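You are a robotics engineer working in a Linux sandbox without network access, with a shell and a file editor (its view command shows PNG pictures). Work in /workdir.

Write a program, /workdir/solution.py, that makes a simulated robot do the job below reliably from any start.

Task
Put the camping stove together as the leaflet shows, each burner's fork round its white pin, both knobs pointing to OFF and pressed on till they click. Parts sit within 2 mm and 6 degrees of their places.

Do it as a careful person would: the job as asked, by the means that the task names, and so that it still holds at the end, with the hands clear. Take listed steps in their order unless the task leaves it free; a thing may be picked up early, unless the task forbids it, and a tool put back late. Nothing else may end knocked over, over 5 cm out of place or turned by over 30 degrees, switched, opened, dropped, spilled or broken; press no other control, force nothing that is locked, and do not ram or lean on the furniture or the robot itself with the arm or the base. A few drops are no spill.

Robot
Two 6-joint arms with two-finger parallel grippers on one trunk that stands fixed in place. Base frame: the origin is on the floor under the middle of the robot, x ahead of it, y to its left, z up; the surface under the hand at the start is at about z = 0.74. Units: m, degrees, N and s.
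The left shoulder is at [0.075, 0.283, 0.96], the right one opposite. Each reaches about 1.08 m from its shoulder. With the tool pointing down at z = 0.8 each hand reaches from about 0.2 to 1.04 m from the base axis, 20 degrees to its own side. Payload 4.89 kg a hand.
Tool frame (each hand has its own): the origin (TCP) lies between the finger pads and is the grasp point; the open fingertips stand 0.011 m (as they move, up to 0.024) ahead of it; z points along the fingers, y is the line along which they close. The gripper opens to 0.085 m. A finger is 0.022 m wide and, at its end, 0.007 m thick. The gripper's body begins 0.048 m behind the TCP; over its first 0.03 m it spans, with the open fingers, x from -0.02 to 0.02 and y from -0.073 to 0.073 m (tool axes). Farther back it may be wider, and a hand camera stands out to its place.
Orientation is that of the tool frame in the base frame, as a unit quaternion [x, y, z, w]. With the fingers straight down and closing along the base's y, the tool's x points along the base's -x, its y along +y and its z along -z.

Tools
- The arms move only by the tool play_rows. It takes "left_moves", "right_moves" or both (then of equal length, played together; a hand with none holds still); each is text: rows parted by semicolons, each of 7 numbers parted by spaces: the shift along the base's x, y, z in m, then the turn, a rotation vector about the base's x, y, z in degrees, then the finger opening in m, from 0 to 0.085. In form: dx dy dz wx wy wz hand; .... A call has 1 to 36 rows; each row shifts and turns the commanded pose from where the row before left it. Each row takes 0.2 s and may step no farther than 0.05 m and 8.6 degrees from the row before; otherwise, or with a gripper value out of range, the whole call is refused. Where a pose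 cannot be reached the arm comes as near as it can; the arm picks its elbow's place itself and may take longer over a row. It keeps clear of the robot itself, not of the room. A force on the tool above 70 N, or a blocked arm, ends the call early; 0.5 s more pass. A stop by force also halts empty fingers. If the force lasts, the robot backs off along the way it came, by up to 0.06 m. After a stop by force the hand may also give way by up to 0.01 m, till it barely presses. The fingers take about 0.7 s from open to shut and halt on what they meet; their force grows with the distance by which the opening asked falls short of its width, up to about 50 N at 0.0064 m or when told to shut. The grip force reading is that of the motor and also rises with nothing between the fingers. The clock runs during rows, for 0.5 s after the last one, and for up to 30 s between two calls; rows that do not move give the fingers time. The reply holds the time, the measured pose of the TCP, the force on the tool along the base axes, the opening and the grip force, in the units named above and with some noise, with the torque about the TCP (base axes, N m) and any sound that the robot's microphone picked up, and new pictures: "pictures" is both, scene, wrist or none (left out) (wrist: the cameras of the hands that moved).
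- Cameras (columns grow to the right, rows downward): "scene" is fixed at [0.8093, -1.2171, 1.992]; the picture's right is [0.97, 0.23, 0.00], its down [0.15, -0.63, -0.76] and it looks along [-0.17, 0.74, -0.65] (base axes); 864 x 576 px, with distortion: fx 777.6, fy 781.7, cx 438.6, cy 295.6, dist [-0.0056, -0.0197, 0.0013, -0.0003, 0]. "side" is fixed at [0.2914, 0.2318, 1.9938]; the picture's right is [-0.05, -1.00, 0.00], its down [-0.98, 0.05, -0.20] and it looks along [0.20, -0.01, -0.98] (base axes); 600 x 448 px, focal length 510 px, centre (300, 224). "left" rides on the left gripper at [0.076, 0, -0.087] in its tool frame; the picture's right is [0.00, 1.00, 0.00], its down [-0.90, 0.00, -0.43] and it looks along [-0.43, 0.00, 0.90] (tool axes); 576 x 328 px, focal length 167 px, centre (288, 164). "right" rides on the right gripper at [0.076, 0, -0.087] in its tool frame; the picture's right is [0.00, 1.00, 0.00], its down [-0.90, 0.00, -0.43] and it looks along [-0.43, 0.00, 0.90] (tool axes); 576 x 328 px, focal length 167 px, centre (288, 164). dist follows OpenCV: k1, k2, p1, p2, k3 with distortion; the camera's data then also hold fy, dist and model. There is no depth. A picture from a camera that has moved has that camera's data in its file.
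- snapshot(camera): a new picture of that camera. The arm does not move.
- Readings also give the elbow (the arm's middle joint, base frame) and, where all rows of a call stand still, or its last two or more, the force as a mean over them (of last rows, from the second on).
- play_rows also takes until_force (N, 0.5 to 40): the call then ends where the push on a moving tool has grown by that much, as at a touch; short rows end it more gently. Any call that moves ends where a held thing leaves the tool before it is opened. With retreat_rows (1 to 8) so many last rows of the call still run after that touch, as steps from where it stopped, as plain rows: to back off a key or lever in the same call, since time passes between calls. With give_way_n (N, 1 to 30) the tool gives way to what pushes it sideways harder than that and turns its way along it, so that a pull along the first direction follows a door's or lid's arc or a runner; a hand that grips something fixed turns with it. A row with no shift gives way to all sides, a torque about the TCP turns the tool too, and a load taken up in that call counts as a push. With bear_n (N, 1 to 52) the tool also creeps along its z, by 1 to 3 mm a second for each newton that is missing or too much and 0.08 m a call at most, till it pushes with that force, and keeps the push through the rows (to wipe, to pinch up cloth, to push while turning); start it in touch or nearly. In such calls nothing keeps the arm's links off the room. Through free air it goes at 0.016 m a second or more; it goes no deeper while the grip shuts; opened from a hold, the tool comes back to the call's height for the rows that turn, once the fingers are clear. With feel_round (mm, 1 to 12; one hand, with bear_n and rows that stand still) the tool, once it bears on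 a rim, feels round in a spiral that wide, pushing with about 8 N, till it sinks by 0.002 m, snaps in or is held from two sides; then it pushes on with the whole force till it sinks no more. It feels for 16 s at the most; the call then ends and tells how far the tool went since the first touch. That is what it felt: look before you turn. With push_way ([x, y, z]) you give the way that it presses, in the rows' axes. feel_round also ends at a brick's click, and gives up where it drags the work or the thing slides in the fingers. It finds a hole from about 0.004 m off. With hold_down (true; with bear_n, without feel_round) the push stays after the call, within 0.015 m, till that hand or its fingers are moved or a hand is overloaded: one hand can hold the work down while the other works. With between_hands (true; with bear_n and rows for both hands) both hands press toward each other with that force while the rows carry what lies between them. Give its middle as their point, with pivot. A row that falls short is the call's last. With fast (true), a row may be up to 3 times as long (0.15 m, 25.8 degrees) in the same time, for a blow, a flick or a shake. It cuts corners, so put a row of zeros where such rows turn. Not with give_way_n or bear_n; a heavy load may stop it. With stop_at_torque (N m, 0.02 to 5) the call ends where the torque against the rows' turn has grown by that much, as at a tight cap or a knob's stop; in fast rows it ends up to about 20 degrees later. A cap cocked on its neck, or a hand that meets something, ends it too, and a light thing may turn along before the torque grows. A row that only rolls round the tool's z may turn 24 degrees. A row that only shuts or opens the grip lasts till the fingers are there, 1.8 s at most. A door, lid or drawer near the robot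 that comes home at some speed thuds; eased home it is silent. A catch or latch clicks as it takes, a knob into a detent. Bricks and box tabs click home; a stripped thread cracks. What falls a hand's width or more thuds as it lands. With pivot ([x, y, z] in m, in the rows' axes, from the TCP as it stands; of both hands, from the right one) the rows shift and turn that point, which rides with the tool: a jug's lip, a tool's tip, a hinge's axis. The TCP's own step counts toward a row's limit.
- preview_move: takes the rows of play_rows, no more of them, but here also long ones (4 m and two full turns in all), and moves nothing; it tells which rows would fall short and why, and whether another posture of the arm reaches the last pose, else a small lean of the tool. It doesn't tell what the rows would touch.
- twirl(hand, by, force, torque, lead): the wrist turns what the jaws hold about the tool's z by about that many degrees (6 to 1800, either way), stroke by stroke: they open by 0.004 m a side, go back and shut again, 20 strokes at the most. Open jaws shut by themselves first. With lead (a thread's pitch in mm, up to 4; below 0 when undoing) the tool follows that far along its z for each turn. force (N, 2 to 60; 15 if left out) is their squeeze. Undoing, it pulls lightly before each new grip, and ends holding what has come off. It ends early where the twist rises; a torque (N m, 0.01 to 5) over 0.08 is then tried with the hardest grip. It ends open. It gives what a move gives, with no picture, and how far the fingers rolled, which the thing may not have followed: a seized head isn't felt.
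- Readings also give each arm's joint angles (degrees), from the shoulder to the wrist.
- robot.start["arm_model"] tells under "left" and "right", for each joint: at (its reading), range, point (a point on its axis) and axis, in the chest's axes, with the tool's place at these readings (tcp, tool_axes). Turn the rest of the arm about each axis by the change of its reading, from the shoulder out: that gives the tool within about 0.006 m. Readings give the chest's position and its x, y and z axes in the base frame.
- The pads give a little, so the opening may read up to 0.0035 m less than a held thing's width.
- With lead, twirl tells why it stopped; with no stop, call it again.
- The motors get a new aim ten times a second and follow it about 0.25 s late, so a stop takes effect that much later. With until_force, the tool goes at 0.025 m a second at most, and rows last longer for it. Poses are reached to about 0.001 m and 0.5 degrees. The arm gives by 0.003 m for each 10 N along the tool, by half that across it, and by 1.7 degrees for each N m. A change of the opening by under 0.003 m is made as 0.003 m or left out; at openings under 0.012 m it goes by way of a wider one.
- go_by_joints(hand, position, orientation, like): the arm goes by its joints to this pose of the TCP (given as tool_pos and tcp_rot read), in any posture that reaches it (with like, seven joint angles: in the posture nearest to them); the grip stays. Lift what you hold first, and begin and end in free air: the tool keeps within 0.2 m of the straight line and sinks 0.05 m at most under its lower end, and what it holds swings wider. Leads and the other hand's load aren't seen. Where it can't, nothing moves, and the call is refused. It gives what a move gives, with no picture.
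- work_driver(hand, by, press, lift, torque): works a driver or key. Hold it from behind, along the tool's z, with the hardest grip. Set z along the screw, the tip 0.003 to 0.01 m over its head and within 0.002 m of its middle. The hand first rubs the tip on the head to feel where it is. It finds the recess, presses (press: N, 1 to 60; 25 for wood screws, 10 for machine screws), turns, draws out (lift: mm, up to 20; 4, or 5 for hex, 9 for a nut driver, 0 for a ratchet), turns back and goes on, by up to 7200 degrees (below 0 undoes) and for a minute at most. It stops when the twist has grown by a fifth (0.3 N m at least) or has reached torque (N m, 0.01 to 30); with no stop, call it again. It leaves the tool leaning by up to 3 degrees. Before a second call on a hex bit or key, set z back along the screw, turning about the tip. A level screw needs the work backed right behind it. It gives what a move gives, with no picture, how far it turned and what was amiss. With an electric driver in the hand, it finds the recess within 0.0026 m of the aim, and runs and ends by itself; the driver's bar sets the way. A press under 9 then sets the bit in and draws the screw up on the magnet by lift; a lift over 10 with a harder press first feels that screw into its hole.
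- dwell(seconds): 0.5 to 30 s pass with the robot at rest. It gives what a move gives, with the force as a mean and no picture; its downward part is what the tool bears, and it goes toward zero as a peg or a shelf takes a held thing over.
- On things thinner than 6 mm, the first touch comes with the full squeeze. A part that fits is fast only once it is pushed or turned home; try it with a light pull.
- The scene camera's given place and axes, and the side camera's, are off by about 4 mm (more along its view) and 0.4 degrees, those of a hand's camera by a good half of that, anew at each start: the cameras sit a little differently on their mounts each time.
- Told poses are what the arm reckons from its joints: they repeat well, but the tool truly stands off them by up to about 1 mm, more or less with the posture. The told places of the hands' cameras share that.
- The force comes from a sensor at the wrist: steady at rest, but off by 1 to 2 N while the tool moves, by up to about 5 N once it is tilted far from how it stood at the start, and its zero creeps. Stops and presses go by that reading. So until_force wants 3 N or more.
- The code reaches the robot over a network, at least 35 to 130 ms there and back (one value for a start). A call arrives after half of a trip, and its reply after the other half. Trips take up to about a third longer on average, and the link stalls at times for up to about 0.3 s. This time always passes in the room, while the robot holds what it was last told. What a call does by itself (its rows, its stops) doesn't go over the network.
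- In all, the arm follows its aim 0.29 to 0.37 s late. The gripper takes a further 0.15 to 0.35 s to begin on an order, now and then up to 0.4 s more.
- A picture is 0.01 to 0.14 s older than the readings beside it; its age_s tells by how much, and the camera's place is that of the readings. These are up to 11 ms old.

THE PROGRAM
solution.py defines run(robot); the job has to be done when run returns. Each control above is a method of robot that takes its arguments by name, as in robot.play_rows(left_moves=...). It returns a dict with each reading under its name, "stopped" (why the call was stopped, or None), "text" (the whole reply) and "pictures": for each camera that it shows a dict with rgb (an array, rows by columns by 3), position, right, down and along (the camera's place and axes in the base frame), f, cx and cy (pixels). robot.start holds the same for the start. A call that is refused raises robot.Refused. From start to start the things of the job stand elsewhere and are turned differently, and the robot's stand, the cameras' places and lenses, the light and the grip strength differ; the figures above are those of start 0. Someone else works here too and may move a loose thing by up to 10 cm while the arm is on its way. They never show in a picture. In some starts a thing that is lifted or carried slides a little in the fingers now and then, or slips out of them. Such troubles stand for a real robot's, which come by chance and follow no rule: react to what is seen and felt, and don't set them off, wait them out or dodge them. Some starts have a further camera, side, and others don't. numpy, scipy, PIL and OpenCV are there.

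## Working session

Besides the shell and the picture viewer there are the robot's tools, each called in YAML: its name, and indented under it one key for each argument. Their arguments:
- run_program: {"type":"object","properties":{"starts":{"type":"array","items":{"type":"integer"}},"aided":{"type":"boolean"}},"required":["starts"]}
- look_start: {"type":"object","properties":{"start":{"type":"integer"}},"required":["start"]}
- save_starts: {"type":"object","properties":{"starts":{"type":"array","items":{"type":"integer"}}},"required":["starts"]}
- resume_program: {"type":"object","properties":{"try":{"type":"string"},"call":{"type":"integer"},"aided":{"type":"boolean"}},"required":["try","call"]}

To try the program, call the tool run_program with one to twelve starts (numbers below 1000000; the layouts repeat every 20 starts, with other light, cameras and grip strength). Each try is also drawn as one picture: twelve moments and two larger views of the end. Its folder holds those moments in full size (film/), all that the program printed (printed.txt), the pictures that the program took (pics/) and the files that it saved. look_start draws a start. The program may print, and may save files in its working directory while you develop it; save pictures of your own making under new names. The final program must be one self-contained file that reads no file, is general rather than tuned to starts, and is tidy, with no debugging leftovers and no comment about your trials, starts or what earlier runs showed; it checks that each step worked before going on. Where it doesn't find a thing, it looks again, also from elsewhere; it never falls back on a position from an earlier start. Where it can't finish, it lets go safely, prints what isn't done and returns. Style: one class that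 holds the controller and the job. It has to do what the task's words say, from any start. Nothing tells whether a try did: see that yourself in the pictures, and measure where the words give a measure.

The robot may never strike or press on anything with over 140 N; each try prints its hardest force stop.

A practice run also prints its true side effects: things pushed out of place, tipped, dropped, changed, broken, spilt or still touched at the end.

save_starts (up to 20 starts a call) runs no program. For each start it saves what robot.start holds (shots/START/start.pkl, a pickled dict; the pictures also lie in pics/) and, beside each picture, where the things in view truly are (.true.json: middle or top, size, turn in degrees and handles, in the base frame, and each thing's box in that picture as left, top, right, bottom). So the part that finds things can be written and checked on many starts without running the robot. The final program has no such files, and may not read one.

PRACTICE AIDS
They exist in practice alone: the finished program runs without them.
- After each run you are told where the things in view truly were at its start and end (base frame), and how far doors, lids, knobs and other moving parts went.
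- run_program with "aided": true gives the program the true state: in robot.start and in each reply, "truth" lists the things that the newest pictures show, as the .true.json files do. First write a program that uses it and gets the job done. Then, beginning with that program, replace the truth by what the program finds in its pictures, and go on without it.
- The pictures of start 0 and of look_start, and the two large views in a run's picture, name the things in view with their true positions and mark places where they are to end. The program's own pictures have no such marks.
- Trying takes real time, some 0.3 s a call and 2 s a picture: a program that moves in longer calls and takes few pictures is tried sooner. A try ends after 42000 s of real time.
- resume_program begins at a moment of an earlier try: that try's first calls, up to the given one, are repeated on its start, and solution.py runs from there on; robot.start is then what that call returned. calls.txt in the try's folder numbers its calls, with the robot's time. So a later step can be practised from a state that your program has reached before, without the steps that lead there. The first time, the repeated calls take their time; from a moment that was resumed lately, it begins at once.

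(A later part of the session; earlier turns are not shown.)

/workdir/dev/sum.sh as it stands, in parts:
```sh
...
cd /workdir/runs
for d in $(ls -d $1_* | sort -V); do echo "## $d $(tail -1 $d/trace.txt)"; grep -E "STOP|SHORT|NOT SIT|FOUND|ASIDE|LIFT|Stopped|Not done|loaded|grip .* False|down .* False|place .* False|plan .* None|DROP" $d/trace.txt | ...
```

run_program:
  starts: [54,55,56,57,58,59,61,62,72,65]

```text
start 54: the program ran to its end; ended at 1549 s after 281 calls; force stops 0; side effects: none; picture: runs/028_start54/film.png
truly, at the start (base frame, m): large drip ring middle [0.444, -0.251, 0.747], turned 173.0 degrees; large burner base middle [0.585, 0.459, 0.751], turned -89.0 degrees; large flame ring middle [0.436, 0.047, 0.746], turned -55.0 degrees; large burner top middle [0.443, 0.305, 0.747], turned -76.0 degrees; pan support middle [0.707, 0.642, 0.766], turned -93.0 degrees; small drip ring middle [0.437, 0.652, 0.747], turned -103.0 degrees; small burner base middle [0.563, -0.133, 0.751], turned 89.0 degrees; small flame ring middle [0.477, 0.54, 0.746], turned -8.0 degrees; small burner top middle [0.434, 0.135, 0.747], turned -166.0 degrees; pan support middle [0.82, -0.097, 0.766], turned -83.0 degrees; gas knob middle [0.578, 0.601, 0.753], turned -2.0 degrees; gas knob middle [0.69, -0.271, 0.753], turned -40.0 degrees; camping stove middle [0.627, 0.2, 0.791], turned -90.0 degrees; leaflet middle [0.894, 0.305, 0.873], turned -95.0 degrees
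truly, at the end (base frame, m): large drip ring middle [0.64, 0.3, 0.817], turned 172.0 degrees; large burner base middle [0.633, 0.3, 0.829], turned -90.0 degrees; large flame ring middle [0.639, 0.3, 0.841], turned -23.0 degrees; large burner top middle [0.639, 0.299, 0.849], turned -76.0 degrees; pan support middle [0.64, 0.3, 0.836], turned -90.0 degrees; small drip ring middle [0.64, 0.101, 0.817], turned -104.0 degrees; small burner base middle [0.633, 0.1, 0.829], turned -90.0 degrees; small flame ring middle [0.639, 0.101, 0.841], turned -104.0 degrees; small burner top middle [0.639, 0.101, 0.849], turned -166.0 degrees; pan support middle [0.857, -0.117, 0.766], turned -144.0 degrees; gas knob middle [0.578, 0.601, 0.753], turned -2.0 degrees; gas knob middle [0.69, -0.271, 0.753], turned -40.0 degrees
Stopped: a pan support cannot be found
Not done: small pan support, left gas knob, right gas knob

start 55: the program ran to its end; ended at 1000 s after 341 calls; force stops 0; side effects: none; picture: runs/028_start55/film.png
truly, at the start (base frame, m): large drip ring middle [0.357, -0.327, 0.747], turned -92.0 degrees; large burner base middle [0.36, 0.411, 0.751], turned 168.0 degrees; large flame ring middle [0.309, 0.058, 0.746], turned -154.0 degrees; large burner top middle [0.267, 0.229, 0.747], turned -75.0 degrees; pan support middle [0.567, 0.472, 0.766], turned -4.0 degrees; small drip ring middle [0.31, 0.6, 0.747], turned -58.0 degrees; small burner base middle [0.279, -0.039, 0.751], turned -113.0 degrees; small flame ring middle [0.265, 0.359, 0.746], turned -95.0 degrees; small burner top middle [0.272, 0.148, 0.747], turned 77.0 degrees; pan support middle [0.545, -0.195, 0.766], turned 124.0 degrees; gas knob middle [0.442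, 0.679, 0.753], turned -119.0 degrees; gas knob middle [0.588, -0.396, 0.753], turned -121.0 degrees; camping stove middle [0.477, 0.15, 0.791], turned -90.0 degrees; leaflet middle [0.777, 0.096, 0.873], turned -95.0 degrees
truly, at the end (base frame, m): large drip ring middle [0.489, 0.255, 0.82], turned -80.0 degrees; large burner base middle [0.484, 0.25, 0.829], turned -90.0 degrees; large flame ring middle [0.49, 0.25, 0.841], turned -154.0 degrees; large burner top middle [0.491, 0.25, 0.849], turned -39.0 degrees; pan support middle [0.49, 0.25, 0.836], turned 0.0 degrees; small drip ring middle [0.49, 0.049, 0.817], turned 11.0 degrees; small burner base middle [0.484, 0.05, 0.829], turned -90.0 degrees; small flame ring middle [0.49, 0.05, 0.841], turned -80.0 degrees; small burner top middle [0.489, 0.05, 0.849], turned 77.0 degrees; pan support middle [0.49, 0.051, 0.836], turned 90.0 degrees; gas knob middle [0.388, 0.195, 0.825], turned -90.0 degrees; gas knob middle [0.388, 0.105, 0.825], turned -90.0 degrees
The stove is assembled.

start 56: the program ran to its end; ended at 830 s after 280 calls; force stops 0; side effects: none; picture: runs/028_start56/film.png
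truly, at the start (base frame, m): large drip ring middle [0.302, -0.241, 0.747], turned -128.0 degrees; large burner base middle [0.432, 0.421, 0.751], turned -88.0 degrees; large flame ring middle [0.351, 0.031, 0.746], turned -108.0 degrees; large burner top middle [0.364, 0.208, 0.747], turned -87.0 degrees; pan support middle [0.613, 0.443, 0.766], turned -93.0 degrees; small drip ring middle [0.432, 0.608, 0.747], turned 86.0 degrees; small burner base middle [0.431, -0.139, 0.751], turned -174.0 degrees; small flame ring middle [0.322, 0.346, 0.746], turned -162.0 degrees; small burner top middle [0.304, 0.13, 0.747], turned 32.0 degrees; pan support middle [0.606, -0.24, 0.766], turned -137.0 degrees; gas knob middle [0.67, 0.628, 0.753], turned 121.0 degrees; gas knob middle [0.426, -0.365, 0.753], turned 63.0 degrees; camping stove middle [0.527, 0.15, 0.791], turned -90.0 degrees; leaflet middle [0.844, 0.072, 0.873], turned -90.0 degrees
truly, at the end (base frame, m): large drip ring middle [0.539, 0.25, 0.817], turned -112.0 degrees; large burner base middle [0.535, 0.25, 0.829], turned -91.0 degrees; large flame ring middle [0.54, 0.25, 0.841], turned -108.0 degrees; large burner top middle [0.54, 0.25, 0.849], turned -93.0 degrees; pan support middle [0.54, 0.25, 0.836], turned -180.0 degrees; small drip ring middle [0.54, 0.05, 0.817], turned 87.0 degrees; small burner base middle [0.533, 0.05, 0.829], turned -90.0 degrees; small flame ring middle [0.54, 0.05, 0.841], turned -146.0 degrees; small burner top middle [0.54, 0.05, 0.849], turned 32.0 degrees; pan support middle [0.54, 0.05, 0.836], turned -180.0 degrees; gas knob middle [0.438, 0.195, 0.825], turned -90.0 degrees; gas knob middle [0.438, 0.105, 0.825], turned -90.0 degrees
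The stove is assembled.

start 57: the program ran to its end; ended at 1043 s after 347 calls; force stops 0; side effects: none; picture: runs/028_start57/film.png
truly, at the start (base frame, m): large drip ring middle [0.464, -0.181, 0.747], turned 144.0 degrees; large burner base middle [0.441, 0.396, 0.751], turned 32.0 degrees; large flame ring middle [0.457, 0.009, 0.746], turned 82.0 degrees; large burner top middle [0.415, 0.216, 0.747], turned 176.0 degrees; pan support middle [0.62, 0.455, 0.766], turned -106.0 degrees; small drip ring middle [0.447, 0.566, 0.747], turned -85.0 degrees; small burner base middle [0.49, -0.368, 0.751], turned 130.0 degrees; small flame ring middle [0.426, 0.295, 0.746], turned -114.0 degrees; small burner top middle [0.443, 0.141, 0.747], turned -174.0 degrees; pan support middle [0.659, -0.192, 0.766], turned -75.0 degrees; gas knob middle [0.548, 0.686, 0.753], turned 33.0 degrees; gas knob middle [0.579, -0.334, 0.753], turned -179.0 degrees; camping stove middle [0.627, 0.15, 0.791], turned -90.0 degrees; leaflet middle [0.939, 0.226, 0.873], turned -88.0 degrees
truly, at the end (base frame, m): large drip ring middle [0.639, 0.249, 0.817], turned -160.0 degrees; large burner base middle [0.634, 0.25, 0.829], turned -89.0 degrees; large flame ring middle [0.64, 0.25, 0.841], turned 4.0 degrees; large burner top middle [0.641, 0.25, 0.849], turned -169.0 degrees; pan support middle [0.64, 0.25, 0.836], turned -90.0 degrees; small drip ring middle [0.639, 0.049, 0.817], turned -133.0 degrees; small burner base middle [0.634, 0.05, 0.829], turned -90.0 degrees; small flame ring middle [0.64, 0.05, 0.841], turned -160.0 degrees; small burner top middle [0.64, 0.05, 0.849], turned -174.0 degrees; pan support middle [0.64,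 0.05, 0.836], turned -89.0 degrees; gas knob middle [0.538, 0.195, 0.825], turned -90.0 degrees; gas knob middle [0.538, 0.105, 0.825], turned -89.0 degrees
The stove is assembled.

start 58: the program ran to its end; ended at 1532 s after 319 calls; force stops 0; side effects: none; picture: runs/028_start58/film.png
truly, at the start (base frame, m): large drip ring middle [0.391, -0.458, 0.747], turned -108.0 degrees; large burner base middle [0.312, 0.258, 0.751], turned 168.0 degrees; large flame ring middle [0.347, -0.088, 0.746], turned 100.0 degrees; large burner top middle [0.341, 0.021, 0.747], turned 7.0 degrees; pan support middle [0.669, 0.389, 0.766], turned -140.0 degrees; small drip ring middle [0.412, 0.432, 0.747], turned 63.0 degrees; small burner base middle [0.353, -0.239, 0.751], turned 74.0 degrees; small flame ring middle [0.351, 0.173, 0.746], turned -97.0 degrees; small burner top middle [0.326, 0.105, 0.747], turned 77.0 degrees; pan support middle [0.589, -0.299, 0.766], turned -24.0 degrees; gas knob middle [0.655, 0.543, 0.753], turned -3.0 degrees; gas knob middle [0.436, -0.219, 0.753], turned -38.0 degrees; camping stove middle [0.527, 0.05, 0.791], turned -90.0 degrees; leaflet middle [0.834, -0.017, 0.873], turned -91.0 degrees
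truly, at the end (base frame, m): large drip ring middle [0.54, 0.151, 0.817], turned -123.0 degrees; large burner base middle [0.534, 0.15, 0.829], turned -89.0 degrees; large flame ring middle [0.54, 0.15, 0.841], turned 100.0 degrees; large burner top middle [0.54, 0.15, 0.849], turned 22.0 degrees; pan support middle [0.669, 0.389, 0.766], turned -140.0 degrees; small drip ring middle [0.54, -0.049, 0.817], turned 78.0 degrees; small burner base middle [0.534, -0.05, 0.829], turned -90.0 degrees; small flame ring middle [0.539, -0.051, 0.841], turned -32.0 degrees; small burner top middle [0.166, 0.051, 0.053], turned -120.0 degrees; pan support middle [0.589, -0.299, 0.766], turned -24.0 degrees; gas knob middle [0.655, 0.543, 0.753], turned -3.0 degrees; gas knob middle [0.436, -0.219, 0.753], turned -38.0 degrees
Stopped: a burner top cannot be found
Not done: small burner top, large pan support, small pan support, left gas knob, right gas knob

start 59: the program ran to its end; ended at 1068 s after 325 calls; force stops 0; side effects: none; picture: runs/028_start59/film.png
truly, at the start (base frame, m): large drip ring middle [0.368, -0.198, 0.747], turned 92.0 degrees; large burner base middle [0.291, 0.46, 0.751], turned -74.0 degrees; large flame ring middle [0.301, 0.11, 0.746], turned 86.0 degrees; large burner top middle [0.288, 0.207, 0.747], turned -106.0 degrees; pan support middle [0.617, 0.542, 0.766], turned 178.0 degrees; small drip ring middle [0.35, 0.636, 0.747], turned 133.0 degrees; small burner base middle [0.258, -0.086, 0.751], turned 5.0 degrees; small flame ring middle [0.274, 0.356, 0.746], turned 62.0 degrees; small burner top middle [0.286, -0.006, 0.747], turned 150.0 degrees; pan support middle [0.571, -0.197, 0.766],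 turned 104.0 degrees; gas knob middle [0.435, 0.425, 0.753], turned -26.0 degrees; gas knob middle [0.601, -0.342, 0.753], turned -59.0 degrees; leaflet middle [0.749, 0.165, 0.873], turned -99.0 degrees; camping stove middle [0.477, 0.15, 0.791], turned -90.0 degrees
truly, at the end (base frame, m): large drip ring middle [0.49, 0.25, 0.817], turned 0.0 degrees; large burner base middle [0.484, 0.25, 0.829], turned -90.0 degrees; large flame ring middle [0.49, 0.25, 0.841], turned 86.0 degrees; large burner top middle [0.49, 0.25, 0.849], turned -106.0 degrees; pan support middle [0.49, 0.25, 0.836], turned 180.0 degrees; small drip ring middle [0.491, 0.051, 0.817], turned 132.0 degrees; small burner base middle [0.484, 0.05, 0.829], turned -90.0 degrees; small flame ring middle [0.489, 0.05, 0.841], turned 76.0 degrees; small burner top middle [0.49, 0.05, 0.849], turned 47.0 degrees; pan support middle [0.49, 0.051, 0.836], turned -180.0 degrees; gas knob middle [0.388, 0.195, 0.825], turned -90.0 degrees; gas knob middle [0.388, 0.105, 0.825], turned -90.0 degrees
The stove is assembled.

start 61: the program ran to its end; ended at 1645 s after 372 calls; force stops 0; side effects: none; picture: runs/028_start61/film.png
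truly, at the start (base frame, m): large drip ring middle [0.381, -0.306, 0.747], turned -91.0 degrees; large burner base middle [0.303, 0.324, 0.751], turned 153.0 degrees; large flame ring middle [0.311, 0.068, 0.746], turned 111.0 degrees; large burner top middle [0.342, -0.045, 0.747], turned 15.0 degrees; pan support middle [0.586, 0.533, 0.766], turned -64.0 degrees; small drip ring middle [0.388, 0.546, 0.747], turned -43.0 degrees; small burner base middle [0.46, -0.407, 0.751], turned -82.0 degrees; small flame ring middle [0.355, 0.17, 0.746], turned -57.0 degrees; small burner top middle [0.317, -0.162, 0.747], turned 129.0 degrees; pan support middle [0.536, -0.198, 0.766], turned 2.0 degrees; gas knob middle [0.476, 0.355, 0.753], turned 167.0 degrees; gas knob middle [0.667, -0.329, 0.753], turned -110.0 degrees; camping stove middle [0.527, 0.1, 0.791], turned -90.0 degrees; leaflet middle [0.78, 0.149, 0.873], turned -94.0 degrees
truly, at the end (base frame, m): large drip ring middle [0.54, 0.201, 0.817], turned -75.0 degrees; large burner base middle [0.533, 0.2, 0.829], turned -89.0 degrees; large flame ring middle [0.539, 0.2, 0.841], turned 111.0 degrees; large burner top middle [0.539, 0.199, 0.849], turned 18.0 degrees; pan support middle [0.539, 0.2, 0.836], turned -90.0 degrees; small drip ring middle [0.54, 0.0, 0.817], turned -28.0 degrees; small burner base middle [0.534, 0.0, 0.829], turned -90.0 degrees; small flame ring middle [0.539, 0.0, 0.841], turned -57.0 degrees; small burner top middle [0.54, 0.0, 0.849], turned 129.0 degrees; pan support middle [0.539, 0.0, 0.836], turned 0.0 degrees; gas knob middle [0.438, 0.145, 0.825], turned -89.0 degrees; gas knob middle [0.438, 0.055, 0.825], turned -90.0 degrees
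The stove is assembled.

start 62: the program ran to its end; ended at 1069 s after 330 calls; force stops 0; side effects: none; picture: runs/028_start62/film.png
truly, at the start (base frame, m): large drip ring middle [0.382, -0.41, 0.747], turned -91.0 degrees; large burner base middle [0.616, 0.578, 0.751], turned 180.0 degrees; large flame ring middle [0.351, -0.066, 0.746], turned 76.0 degrees; large burner top middle [0.35, 0.028, 0.747], turned -120.0 degrees; pan support middle [0.579, 0.365, 0.766], turned 17.0 degrees; small drip ring middle [0.373, 0.425, 0.747], turned -90.0 degrees; small burner base middle [0.397, -0.267, 0.751], turned 87.0 degrees; small flame ring middle [0.398, 0.3, 0.746], turned 144.0 degrees; small burner top middle [0.312, -0.161, 0.747], turned 178.0 degrees; pan support middle [0.591, -0.291, 0.766], turned -59.0 degrees; gas knob middle [0.496, 0.554, 0.753], turned 29.0 degrees; gas knob middle [0.442, -0.204, 0.753], turned -91.0 degrees; camping stove middle [0.527, 0.05, 0.791], turned -90.0 degrees
truly, at the end (base frame, m): large drip ring middle [0.54, 0.151, 0.817], turned -106.0 degrees; large burner base middle [0.534, 0.15, 0.829], turned -90.0 degrees; large flame ring middle [0.54, 0.15, 0.841], turned 76.0 degrees; large burner top middle [0.541, 0.15, 0.849], turned -120.0 degrees; pan support middle [0.54, 0.15, 0.836], turned 0.0 degrees; small drip ring middle [0.54, -0.05, 0.817], turned -76.0 degrees; small burner base middle [0.534, -0.05, 0.829], turned -90.0 degrees; small flame ring middle [0.54, -0.05, 0.841], turned 55.0 degrees; small burner top middle [0.539, -0.05, 0.849], turned 178.0 degrees; pan support middle [0.54, -0.05, 0.836], turned -90.0 degrees; gas knob middle [0.438, 0.005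, 0.825], turned -90.0 degrees; gas knob middle [0.438, 0.095, 0.825], turned -90.0 degrees
The stove is assembled.

start 72: the program ran to its end; ended at 1360 s after 409 calls; force stops 0; side effects: none; picture: runs/028_start72/film.png
truly, at the start (base frame, m): large drip ring middle [0.325, -0.324, 0.747], turned -68.0 degrees; large burner base middle [0.33, 0.377, 0.751], turned 131.0 degrees; large flame ring middle [0.266, -0.072, 0.746], turned 112.0 degrees; large burner top middle [0.267, 0.166, 0.747], turned -49.0 degrees; pan support middle [0.629, 0.469, 0.766], turned 119.0 degrees; small drip ring middle [0.332, 0.565, 0.747], turned 143.0 degrees; small burner base middle [0.351, -0.152, 0.751], turned 163.0 degrees; small flame ring middle [0.303, 0.272, 0.746], turned 100.0 degrees; small burner top middle [0.247, 0.051, 0.747], turned 85.0 degrees; pan support middle [0.59, -0.288, 0.766], turned 13.0 degrees; gas knob middle [0.43, 0.371, 0.753], turned 174.0 degrees; gas knob middle [0.312, -0.43, 0.753], turned 92.0 degrees; camping stove middle [0.477, 0.1, 0.791], turned -90.0 degrees; leaflet middle [0.758, 0.12, 0.873], turned -93.0 degrees
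truly, at the end (base frame, m): large drip ring middle [0.49, 0.2, 0.817], turned -98.0 degrees; large burner base middle [0.483, 0.2, 0.829], turned -89.0 degrees; large flame ring middle [0.489, 0.2, 0.841], turned 112.0 degrees; large burner top middle [0.49, 0.2, 0.849], turned -50.0 degrees; pan support middle [0.49, 0.2, 0.836], turned 0.0 degrees; small drip ring middle [0.491, 0.001, 0.817], turned 159.0 degrees; small burner base middle [0.484, 0.0, 0.829], turned -90.0 degrees; small flame ring middle [0.49, 0.0, 0.841], turned 109.0 degrees; small burner top middle [0.491, 0.001, 0.849], turned -32.0 degrees; pan support middle [0.491, 0.0, 0.836], turned 0.0 degrees; gas knob middle [0.388, 0.145, 0.825], turned -90.0 degrees; gas knob middle [0.388, 0.055, 0.825], turned -90.0 degrees
The stove is assembled.

start 65: the program ran to its end; ended at 1005 s after 314 calls; force stops 0; side effects: none; picture: runs/028_start65/film.png
truly, at the start (base frame, m): large drip ring middle [0.583, -0.291, 0.747], turned 94.0 degrees; large burner base middle [0.513, 0.427, 0.751], turned 6.0 degrees; large flame ring middle [0.416, -0.077, 0.746], turned 95.0 degrees; large burner top middle [0.426, 0.157, 0.747], turned -158.0 degrees; pan support middle [0.653, 0.4, 0.766], turned -8.0 degrees; small drip ring middle [0.457, 0.555, 0.747], turned -122.0 degrees; small burner base middle [0.48, -0.169, 0.751], turned -84.0 degrees; small flame ring middle [0.419, 0.252, 0.746], turned -147.0 degrees; small burner top middle [0.413, 0.075, 0.747], turned -112.0 degrees; pan support middle [0.769, -0.282, 0.766], turned 134.0 degrees; gas knob middle [0.742, 0.542, 0.753], turned -2.0 degrees; gas knob middle [0.417, -0.273, 0.753], turned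 129.0 degrees; camping stove middle [0.627, 0.1, 0.791], turned -90.0 degrees
truly, at the end (base frame, m): large drip ring middle [0.64, 0.2, 0.817], turned 72.0 degrees; large burner base middle [0.634, 0.2, 0.829], turned -90.0 degrees; large flame ring middle [0.64, 0.201, 0.841], turned 96.0 degrees; large burner top middle [0.639, 0.201, 0.849], turned 172.0 degrees; pan support middle [0.639, 0.2, 0.836], turned 0.0 degrees; small drip ring middle [0.64, 0.0, 0.817], turned -107.0 degrees; small burner base middle [0.634, 0.0, 0.829], turned -89.0 degrees; small flame ring middle [0.64, 0.0, 0.841], turned -138.0 degrees; small burner top middle [0.64, 0.0, 0.849], turned -112.0 degrees; pan support middle [0.64, 0.0, 0.836], turned -179.0 degrees; gas knob middle [0.538, 0.055, 0.825], turned -89.0 degrees; gas knob middle [0.538, 0.145, 0.825], turned -90.0 degrees
The stove is assembled.
```

```bash
cd /workdir; for d in $(ls -d runs/028_* | sort -V); do echo "#### $d $(tail -1 $d/trace.txt)"; grep -E "DROP|FOUND|STOP|SHORT|cannot|Stopped|grip.*False|LIFT|NOT SIT" $d/trace.txt | grep -vE "SHORT.*\([345][0-9][0-9][0-9.]+ [0-9.-]+ 85" | sed 's/; the commanded pose is now the measured one//; s/burner //; s/  rel.*//; s/ rel.*//; s/ v[0-9]*//; s/ y[-0-9.]* t/ t/; s/score //' | cut -c1-120; done
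```

```text
#### runs/028_start54 [] calls 281 pictures 138 time 1549.0 real 2776 cpu 1315
   #89 STOP stopped in row 2 (left hand): the held thing left the tool
  LIFT failed #89 gap 42.0
  FOUND #98 large flame ring (435.1 47.3 739.9 t0.0) 0.81 stands
  DROP #124 small flame ring row 12 of 19 (584.3 246.4 886.7 t0.1)
  FOUND #131 small flame ring (598.8 207.1 809.8 t0.7) 0.69
  FOUND #152 small flame ring (430.1 -20.2 739.9 t0.0) 0.82 stands
  DROP #223 pan support row 17 of 25 (670.9 -7.1 948.5 t0.6)
Stopped: a pan support cannot be found
#### runs/028_start55 [] calls 341 pictures 146 time 1000.2 real 1015 cpu 147
  DROP #42 small drip ring row 15 of 22 (446.5 252.3 899.8 t20.7)
  FOUND #49 small drip ring (447.4 173.9 820.6 t14.6) 0.65
  FOUND #67 small drip ring (321.3 -191.5 739.0 t0.0) 0.63 stands
   #95 STOP stopped in row 2 (left hand): the held thing left the tool
  LIFT failed #95 gap 44.5
  FOUND #102 large base (360.0 405.4 739.4 t0.0) 0.58 stands
  DROP #226 gas knob row 9 of 20 (420.4 493.0 881.0 t0.3)
  FOUND #234 gas knob (408.9 386.3 739.4 t0.0) 0.76 stands
  FOUND #255 gas knob (447.5 569.9 739.4 t0.0) 0.78 stands
   SHORT #271 left (391.1 196.0 896.0 t9.7) (392.1 195.6 893.1 y0.5 t9.9) []
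  DROP #281 gas knob row 24 of 25 (387.7 105.8 879.5 t0.4)
  FOUND #290 gas knob (387.7 104.7 811.7 t2.0) 0.63
  FOUND #311 gas knob (281.0 49.8 739.4 t0.0) 0.69 stands
#### runs/028_start56 [] calls 280 pictures 117 time 829.6 real 1205 cpu 226
  DROP #115 large top row 9 of 12 (540.0 249.8 888.6 t0.2)
  FOUND #122 large top (540.7 249.5 841.7 t0.3) 0.77
  FOUND #140 large top (430.3 529.3 739.8 t0.0) 0.94 stands
  DROP #176 pan support row 8 of 23 (569.4 473.9 948.0 t0.3)
  FOUND #183 pan support (541.8 434.0 740.2 t0.1) 0.82 stands
  DROP #225 gas knob row 20 of 40 (513.9 451.1 918.8 t0.1)
  FOUND #232 gas knob (514.9 448.3 739.6 t0.0) 0.77 stands
#### runs/028_start57 [] calls 347 pictures 145 time 1043.4 real 1131 cpu 183
  DROP #30 large drip ring row 17 of 19 (638.7 313.1 901.8 t21.3)
  FOUND #37 large drip ring (639.7 251.1 808.6 t0.9) 0.52
  FOUND #55 large drip ring (470.0 -190.6 739.0 t0.0) 0.64 stands
   #79 STOP stopped in row 20 (left hand): the held thing left the tool
  FOUND #91 small drip ring (594.4 103.6 811.1 t1.1) 0.51
  FOUND #111 small drip ring (469.7 -190.0 739.2 t0.0) 0.63 stands
  DROP #168 large flame ring row 10 of 15 (594.2 190.0 884.2 t0.5)
  FOUND #175 large flame ring (634.6 228.4 829.6 t47.3) 0.70
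  FOUND #194 large flame ring (469.5 -150.5 739.1 t0.0) 0.81 stands
  DROP #309 gas knob row 6 of 19 (572.0 -261.3 898.1 t0.5)
  FOUND #316 gas knob (567.3 -243.8 739.2 t0.0) 0.71 stands
#### runs/028_start58 [] calls 319 pictures 175 time 1531.5 real 2020 cpu 461
  DROP #101 small flame ring row 9 of 15 (470.1 33.7 885.4 t0.3)
  FOUND #112 small flame ring (487.2 10.0 813.3 t12.5) 0.69
  FOUND #132 small flame ring (499.8 349.3 738.9 t0.0) 0.77 stands
  DROP #172 small top row 6 of 14 (387.8 61.3 888.8 t0.3)
Stopped: a top cannot be found
#### runs/028_start59 [] calls 325 pictures 132 time 1067.8 real 1561 cpu 324
  DROP #28 large drip ring row 16 of 20 (493.7 275.3 901.9 t20.9)
  FOUND #35 large drip ring (487.8 243.8 811.3 t2.6) 0.53
  FOUND #53 large drip ring (320.5 -228.5 739.0 t0.0) 0.66 stands
  DROP #158 small top row 8 of 13 (421.7 31.3 888.8 t0.5)
  FOUND #168 small top (456.1 -28.2 824.0 t178.6) 0.75
  FOUND #187 small top (349.1 -227.8 739.4 t0.0) 0.93 stands
  DROP #215 pan support row 12 of 26 (520.6 514.7 947.7 t0.2)
  FOUND #222 pan support (477.0 442.3 747.3 t8.2) 0.70
  FOUND #240 pan support (521.0 529.8 740.0 t0.0) 0.85 stands
  grip #259 False gap 17.9
#### runs/028_start61 [] calls 372 pictures 154 time 1645.4 real 2705 cpu 1050
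   #141 STOP stopped in row 2 (left hand): the held thing left the tool
  LIFT failed #141 gap 0.0
  FOUND #148 pan support (588.7 532.2 739.7 t0.0) 0.83 stands
  DROP #161 pan support row 15 of 21 (571.3 244.5 945.7 t0.1)
  FOUND #177 pan support (548.1 311.3 781.3 t43.2) 0.65
  FOUND #195 pan support (568.6 479.2 739.7 t0.0) 0.88 stands
  DROP #223 pan support row 7 of 14 (571.1 -151.5 936.8 t0.1)
  FOUND #242 pan support (547.8 -110.6 781.9 t43.9) 0.75
  FOUND #262 pan support (500.7 -239.8 740.0 t0.0) 0.91 stands
  DROP #290 gas knob row 17 of 22 (439.3 160.6 918.2 t0.2)
  FOUND #297 gas knob (441.3 235.8 821.6 t84.7) 0.63
  FOUND #316 gas knob (430.9 397.3 739.4 t0.0) 0.69 stands
#### runs/028_start62 [] calls 330 pictures 126 time 1069.2 real 1359 cpu 257
  DROP #62 large base row 15 of 22 (550.7 291.5 877.6 t0.5)
  FOUND #69 large base (563.0 238.6 809.4 t0.4) 0.71
  FOUND #88 large base (370.8 470.6 739.8 t0.0) 0.63 stands
  grip #127 False gap 66.3
  DROP #154 small flame ring row 8 of 17 (454.5 160.4 885.4 t0.2)
  FOUND #163 small flame ring (486.0 76.1 813.2 t10.6) 0.73
  FOUND #187 small flame ring (328.3 -50.0 739.8 t0.0) 0.81 stands
  DROP #245 pan support row 9 of 22 (570.8 327.5 948.3 t0.2)
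  FOUND #252 pan support (526.4 367.5 740.2 t0.1) 0.88 stands
#### runs/028_start65 [] calls 314 pictures 123 time 1005.5 real 1554 cpu 328
  DROP #28 large drip ring row 15 of 20 (616.8 64.2 902.0 t20.9)
  FOUND #36 large drip ring (639.3 155.9 820.4 t12.4) 0.60
  FOUND #54 large drip ring (429.7 360.2 739.6 t0.0) 0.61 stands
  grip #85 False gap 68.1
  DROP #143 small flame ring row 5 of 16 (444.2 223.7 885.2 t0.2)
  FOUND #150 small flame ring (471.8 195.5 739.6 t0.0) 0.69 stands
  DROP #219 pan support row 17 of 21 (673.8 -32.2 947.6 t0.4)
  FOUND #228 pan support (639.9 -0.1 809.6 t0.1) 0.68
  FOUND #247 pan support (531.4 -238.9 740.0 t0.1) 0.89 stands
   SHORT #284 right (537.7 144.9 888.6 t0.3) (537.9 144.9 891.7 y0.3 t0.7) []
#### runs/028_start72 [] calls 409 pictures 162 time 1360.0 real 1467 cpu 199
  DROP #101 small flame ring row 9 of 16 (410.6 120.1 885.7 t10.1)
  FOUND #110 small flame ring (412.2 101.9 808.7 t0.4) 0.71
  FOUND #132 small flame ring (279.7 -80.8 738.8 t0.0) 0.79 stands
  DROP #174 small top row 6 of 14 (315.9 37.3 889.0 t0.4)
  FOUND #201 small top (318.9 38.6 753.3 t177.3) 0.79
  FOUND #220 small top (381.6 -240.7 753.0 t177.8) 0.82
  FOUND #242 small top (449.3 -310.7 738.9 t0.0) 0.96 stands
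  DROP #301 gas knob row 17 of 22 (390.5 161.9 919.2 t0.3)
  FOUND #309 gas knob (386.9 144.9 810.6 t1.0) 0.56
  FOUND #347 gas knob (280.9 39.1 739.0 t0.0) 0.57 stands
```

```bash
cd /workdir; sed -n '/== large drip ring/,/== small burner base/p' runs/028_start55/trace.txt | grep -v "make_out.* 1 \|  scan" | cut -c1-150 | head -75
```

```text
== large drip ring #18 v16 t=85
  plan #20 v16 left cost 6.2 take (389.2 -272.1 768.1 y-30.0 t21.0) put (505.6 310.8 838.3 y-14.9 t21.0) w4 rest 0
  close #22 v18 (357.6 -326.5 739.2 y0.0 t0.0) score 0.64 
  grip #25 v18 True gap 3.1
  held #27 v19 [ 0.3  0.7 13.8 -0.7 -2.4 -1.9] SLID (490.8 245.8 858.1 y-12.2 t1.4) 
  follow #27 v19 (489.8 150.0 809.1 y0.1 t0.0)
  held #28 v20 [ 0.2 -0.1  0.  -0.1  0.1 -0. ]  (489.7 249.4 858.1 y-14.9 t0.5) 
  follow #28 v20 (489.5 150.0 809.1 y0.1 t0.0)
  down #30 v20 True -4.3 [-0.4, 1.0, 0.2]
  place #30 v20 True gap 2.9 (509.1 314.9 847.4 y-17.6 t22.1)
  follow #32 v21 (490.0 149.4 809.0 y0.1 t0.0)
  sits? #32 v21 large drip ring 1 [-0.6 -0.1 -0.6 -1.7 -1.4 -0. ] score 0.55 
== small drip ring #32 v21 t=125
  plan #33 v21 left cost 6.1 take (324.6 654.9 768.2 y-15.0 t21.0) put (490.0 106.0 837.9 y0.1 t21.0) w4 rest 0
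  close #35 v23 (310.3 600.4 739.3 y0.0 t0.0) score 0.61 
  grip #39 v23 True gap 3.6
  DROP #42 v23 small drip ring row 15 of 22 (446.5 252.3 899.8 y-4.0 t20.7)
  HUNT #44 v24 small drip ring [490.7 120.8 937.2]
  make_out #49 v29 4 small drip ring (447.4 173.9 820.6 y-149.2 t14.6) score 0.65 
  FOUND #49 v29 small drip ring (447.4 173.9 820.6 y-149.2 t14.6) score 0.65  rel [-42.5  24.6  11.7] 
  ASIDE #49 v29 small drip ring
  plan #50 v29 left cost 0.2 take (481.0 207.4 862.9 y-44.0 t6.5) put (320.3 -134.2 767.9 y0.1 t21.0) w4 rest 0
  grip #56 v30 True gap 3.6
  down #59 v30 True 4.4 [-0.3, 1.3, 0.6]
  HUNT #61 v31 small drip ring [ 321.  -119.2  809.6]
  make_out #67 v36 4 small drip ring (321.4 -191.2 738.7 y137.5 t1.7) score 0.46 
  FOUND #67 v36 small drip ring (321.3 -191.5 739.0 y137.5 t0.0) score 0.63 stands rel [-169.1 -340.7  -70. ] 
 review #67 v36
  follow #69 v37 (489.8 150.1 809.2 y0.2 t0.0)
  sits? #69 v37 large drip ring 1 [-0.2  0.4 -1.7  1.   0.2  0. ] score 0.33 
== small drip ring #69 v37 t=285
  plan #70 v37 left cost 6.7 take (304.4 -137.5 768.0 y17.5 t21.0) put (504.6 104.8 838.2 y-14.8 t21.0) w4 rest 0
  plan #73 v38 right cost 6.6 take (358.7 -176.2 768.2 y-0.0 t21.0) put (504.9 -4.5 838.2 y15.2 t21.0) w4 rest 0
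  close #75 v40 (359.7 -119.7 739.1 y0.0 t0.0) score 0.74 
  grip #78 v40 True gap 3.6
  held #80 v41 [ 0.2 -0.8 -0.1 -0.1 -0.2 -0.1]  (490.7 50.2 869.3 y14.9 t0.7) 
  follow #80 v41 (489.5 149.0 810.9 y0.2 t0.0)
  held #81 v42 [-0.  -0.6 -0.1 -0.1 -0.2 -0.1]  (489.4 49.4 859.3 y15.3 t0.1) 
  follow #81 v42 (489.5 149.0 810.7 y0.3 t0.0)
  down #83 v42 True -1.5 [-0.6, 0.4, 0.1]
  place #83 v42 True gap 3.6 (505.8 -4.5 838.2 y15.4 t20.6)
  follow #85 v43 (489.6 149.0 810.6 y0.2 t0.0)
  sits? #85 v43 small drip ring 1 [-0.1  1.  -0.7 -0.5  1.5 -0. ] score 0.52 
== large burner base #85 v43 t=328
  plan #87 v43 left cost 2.5 take (360.1 401.8 767.2 y-62.1 t10.0) put (491.8 251.2 846.6 y40.2 t10.0) w56 rest 0
  close #89 v45 (358.3 405.1 739.5 y77.4 t0.0) score 0.56 
  grip #94 v45 True gap 55.6
   #95 STOP stopped in row 2 (left hand): the held thing left the tool; the commanded pose is now the measured one
  LIFT failed #95 v45 gap 44.5
  HUNT #97 v46 large burner base [359.4 402.2 822.9]
  make_out #102 v51 4 large burner base (360.0 405.6 739.6 y78.7 t0.6) score 0.59 
  FOUND #102 v51 large burner base (360.0 405.4 739.4 y79.1 t0.0) score 0.58 stands rel [-128.5  256.9  -71.2] 
 review #102 v51
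  follow #103 v52 (489.8 150.2 809.6 y0.2 t0.0)
  sits? #103 v52 large drip ring 1 [-0.4  0.8 -1.9  1.8  0.5 -0. ] score 0.31 
  follow #104 v53 (489.5 150.2 809.9 y0.1 t0.0)
  sits? #104 v53 small drip ring 1 [ 0.3 -0.8 -2.  -0.2  1.3  0. ] score 0.56 
  follow #105 v54 (489.7 150.2 809.7 y0.2 t0.0)
  sits? #105 v54 small drip ring 2 [ 0.2 -1.1 -1.5 -0.3  1.7  0. ] score 0.59 
== large burner base #105 v54 t=407
  plan #106 v54 left cost 3.5 take (360.5 402.0 767.4 y-80.9 t10.0) put (492.6 251.4 845.7 y20.2 t10.0) w56 rest 0
  close #108 v56 (360.1 405.6 739.5 y79.0 t0.0) score 0.61 
  grip #113 v56 True gap 55.9
  held #115 v57 [ 0.   0.3 -0.  -0.  -0.1  0.1]  (488.8 250.3 862.0 y-179.8 t0.1) 
  follow #115 v57 (489.6 150.3 809.1 y0.2 t0.0)
  held #116 v58 [-0.   0.2 -0.2 -0.  -0.1 -0. ]  (489.5 250.6 843.1 y-179.7 t0.1) 
  follow #116 v58 (489.8 150.4 809.3 y0.2 t0.0)
  down #118 v58 True 0.2 [0.2, 0.1, 1.2]
  place #118 v58 True gap 55.9 (493.0 251.3 845.7 y20.0 t10.3)
  follow #120 v59 (489.7 150.2 809.7 y0.2 t0.0)
  sits? #120 v59 large burner base 1 [-0.1  0.5  0.2  1.3 -0.1  0.2] score 0.75 
== small burner base #120 v59 t=439
```

```bash
cd /workdir; sed -n '/DROP #223/,$p' runs/028_start54/trace.txt | awk '{s=$NF} /make_out/ {if (s+0<0.33) next} {print}' | cut -c1-130 | head -40
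```

```text
  DROP #223 v87 pan support row 17 of 25 (670.9 -7.1 948.5 y-75.1 t0.6)
  HUNT #225 v88 pan support [672.7  65.3 988.8]
  make_out #227 v89 1 pan support (636.6 297.4 817.3 y-50.4 t2.8) score 0.37 
  make_out #227 v89 1 pan support (631.3 282.1 820.1 y-44.6 t0.8) score 0.42 
  make_out #232 v94 1 pan support (637.9 287.6 819.2 y136.0 t6.7) score 0.36 
  make_out #232 v94 1 pan support (633.0 293.8 816.5 y-136.8 t1.9) score 0.38 
  make_out #232 v94 1 pan support (638.0 288.0 818.8 y136.0 t6.6) score 0.36 
  make_out #239 v99 1 pan support (632.6 297.8 819.5 y136.1 t3.4) score 0.53 
  make_out #239 v99 1 pan support (631.2 303.0 818.1 y-127.9 t5.4) score 0.46 
  make_out #239 v99 1 pan support (631.2 303.0 818.1 y-127.9 t5.4) score 0.46 
  make_out #246 v106 1 pan support (638.1 283.7 823.2 y-134.2 t3.0) score 0.34 
  make_out #246 v106 1 pan support (638.7 293.6 815.5 y-133.0 t1.2) score 0.39 
  make_out #255 v115 1 pan support (634.2 293.6 816.4 y-136.4 t1.7) score 0.40 
  make_out #255 v115 1 pan support (634.1 293.5 816.6 y-136.4 t1.7) score 0.39 
  make_out #264 v124 1 pan support (636.5 302.7 819.5 y43.1 t5.3) score 0.42 
  make_out #264 v124 1 pan support (636.6 302.7 819.8 y42.8 t5.9) score 0.33 
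  make_out #264 v124 1 pan support (635.9 302.9 819.8 y134.2 t5.9) score 0.35 
  make_out #274 v132 1 pan support (636.7 298.1 816.7 y-135.2 t3.1) score 0.38 
  make_out #274 v132 1 pan support (636.4 298.0 817.1 y-135.4 t3.3) score 0.40 
Stopped: a pan support cannot be found
Not done: small pan support, left gas knob, right gas knob
[] calls 281 pictures 138 time 1549.0 real 2776 cpu 1315
```

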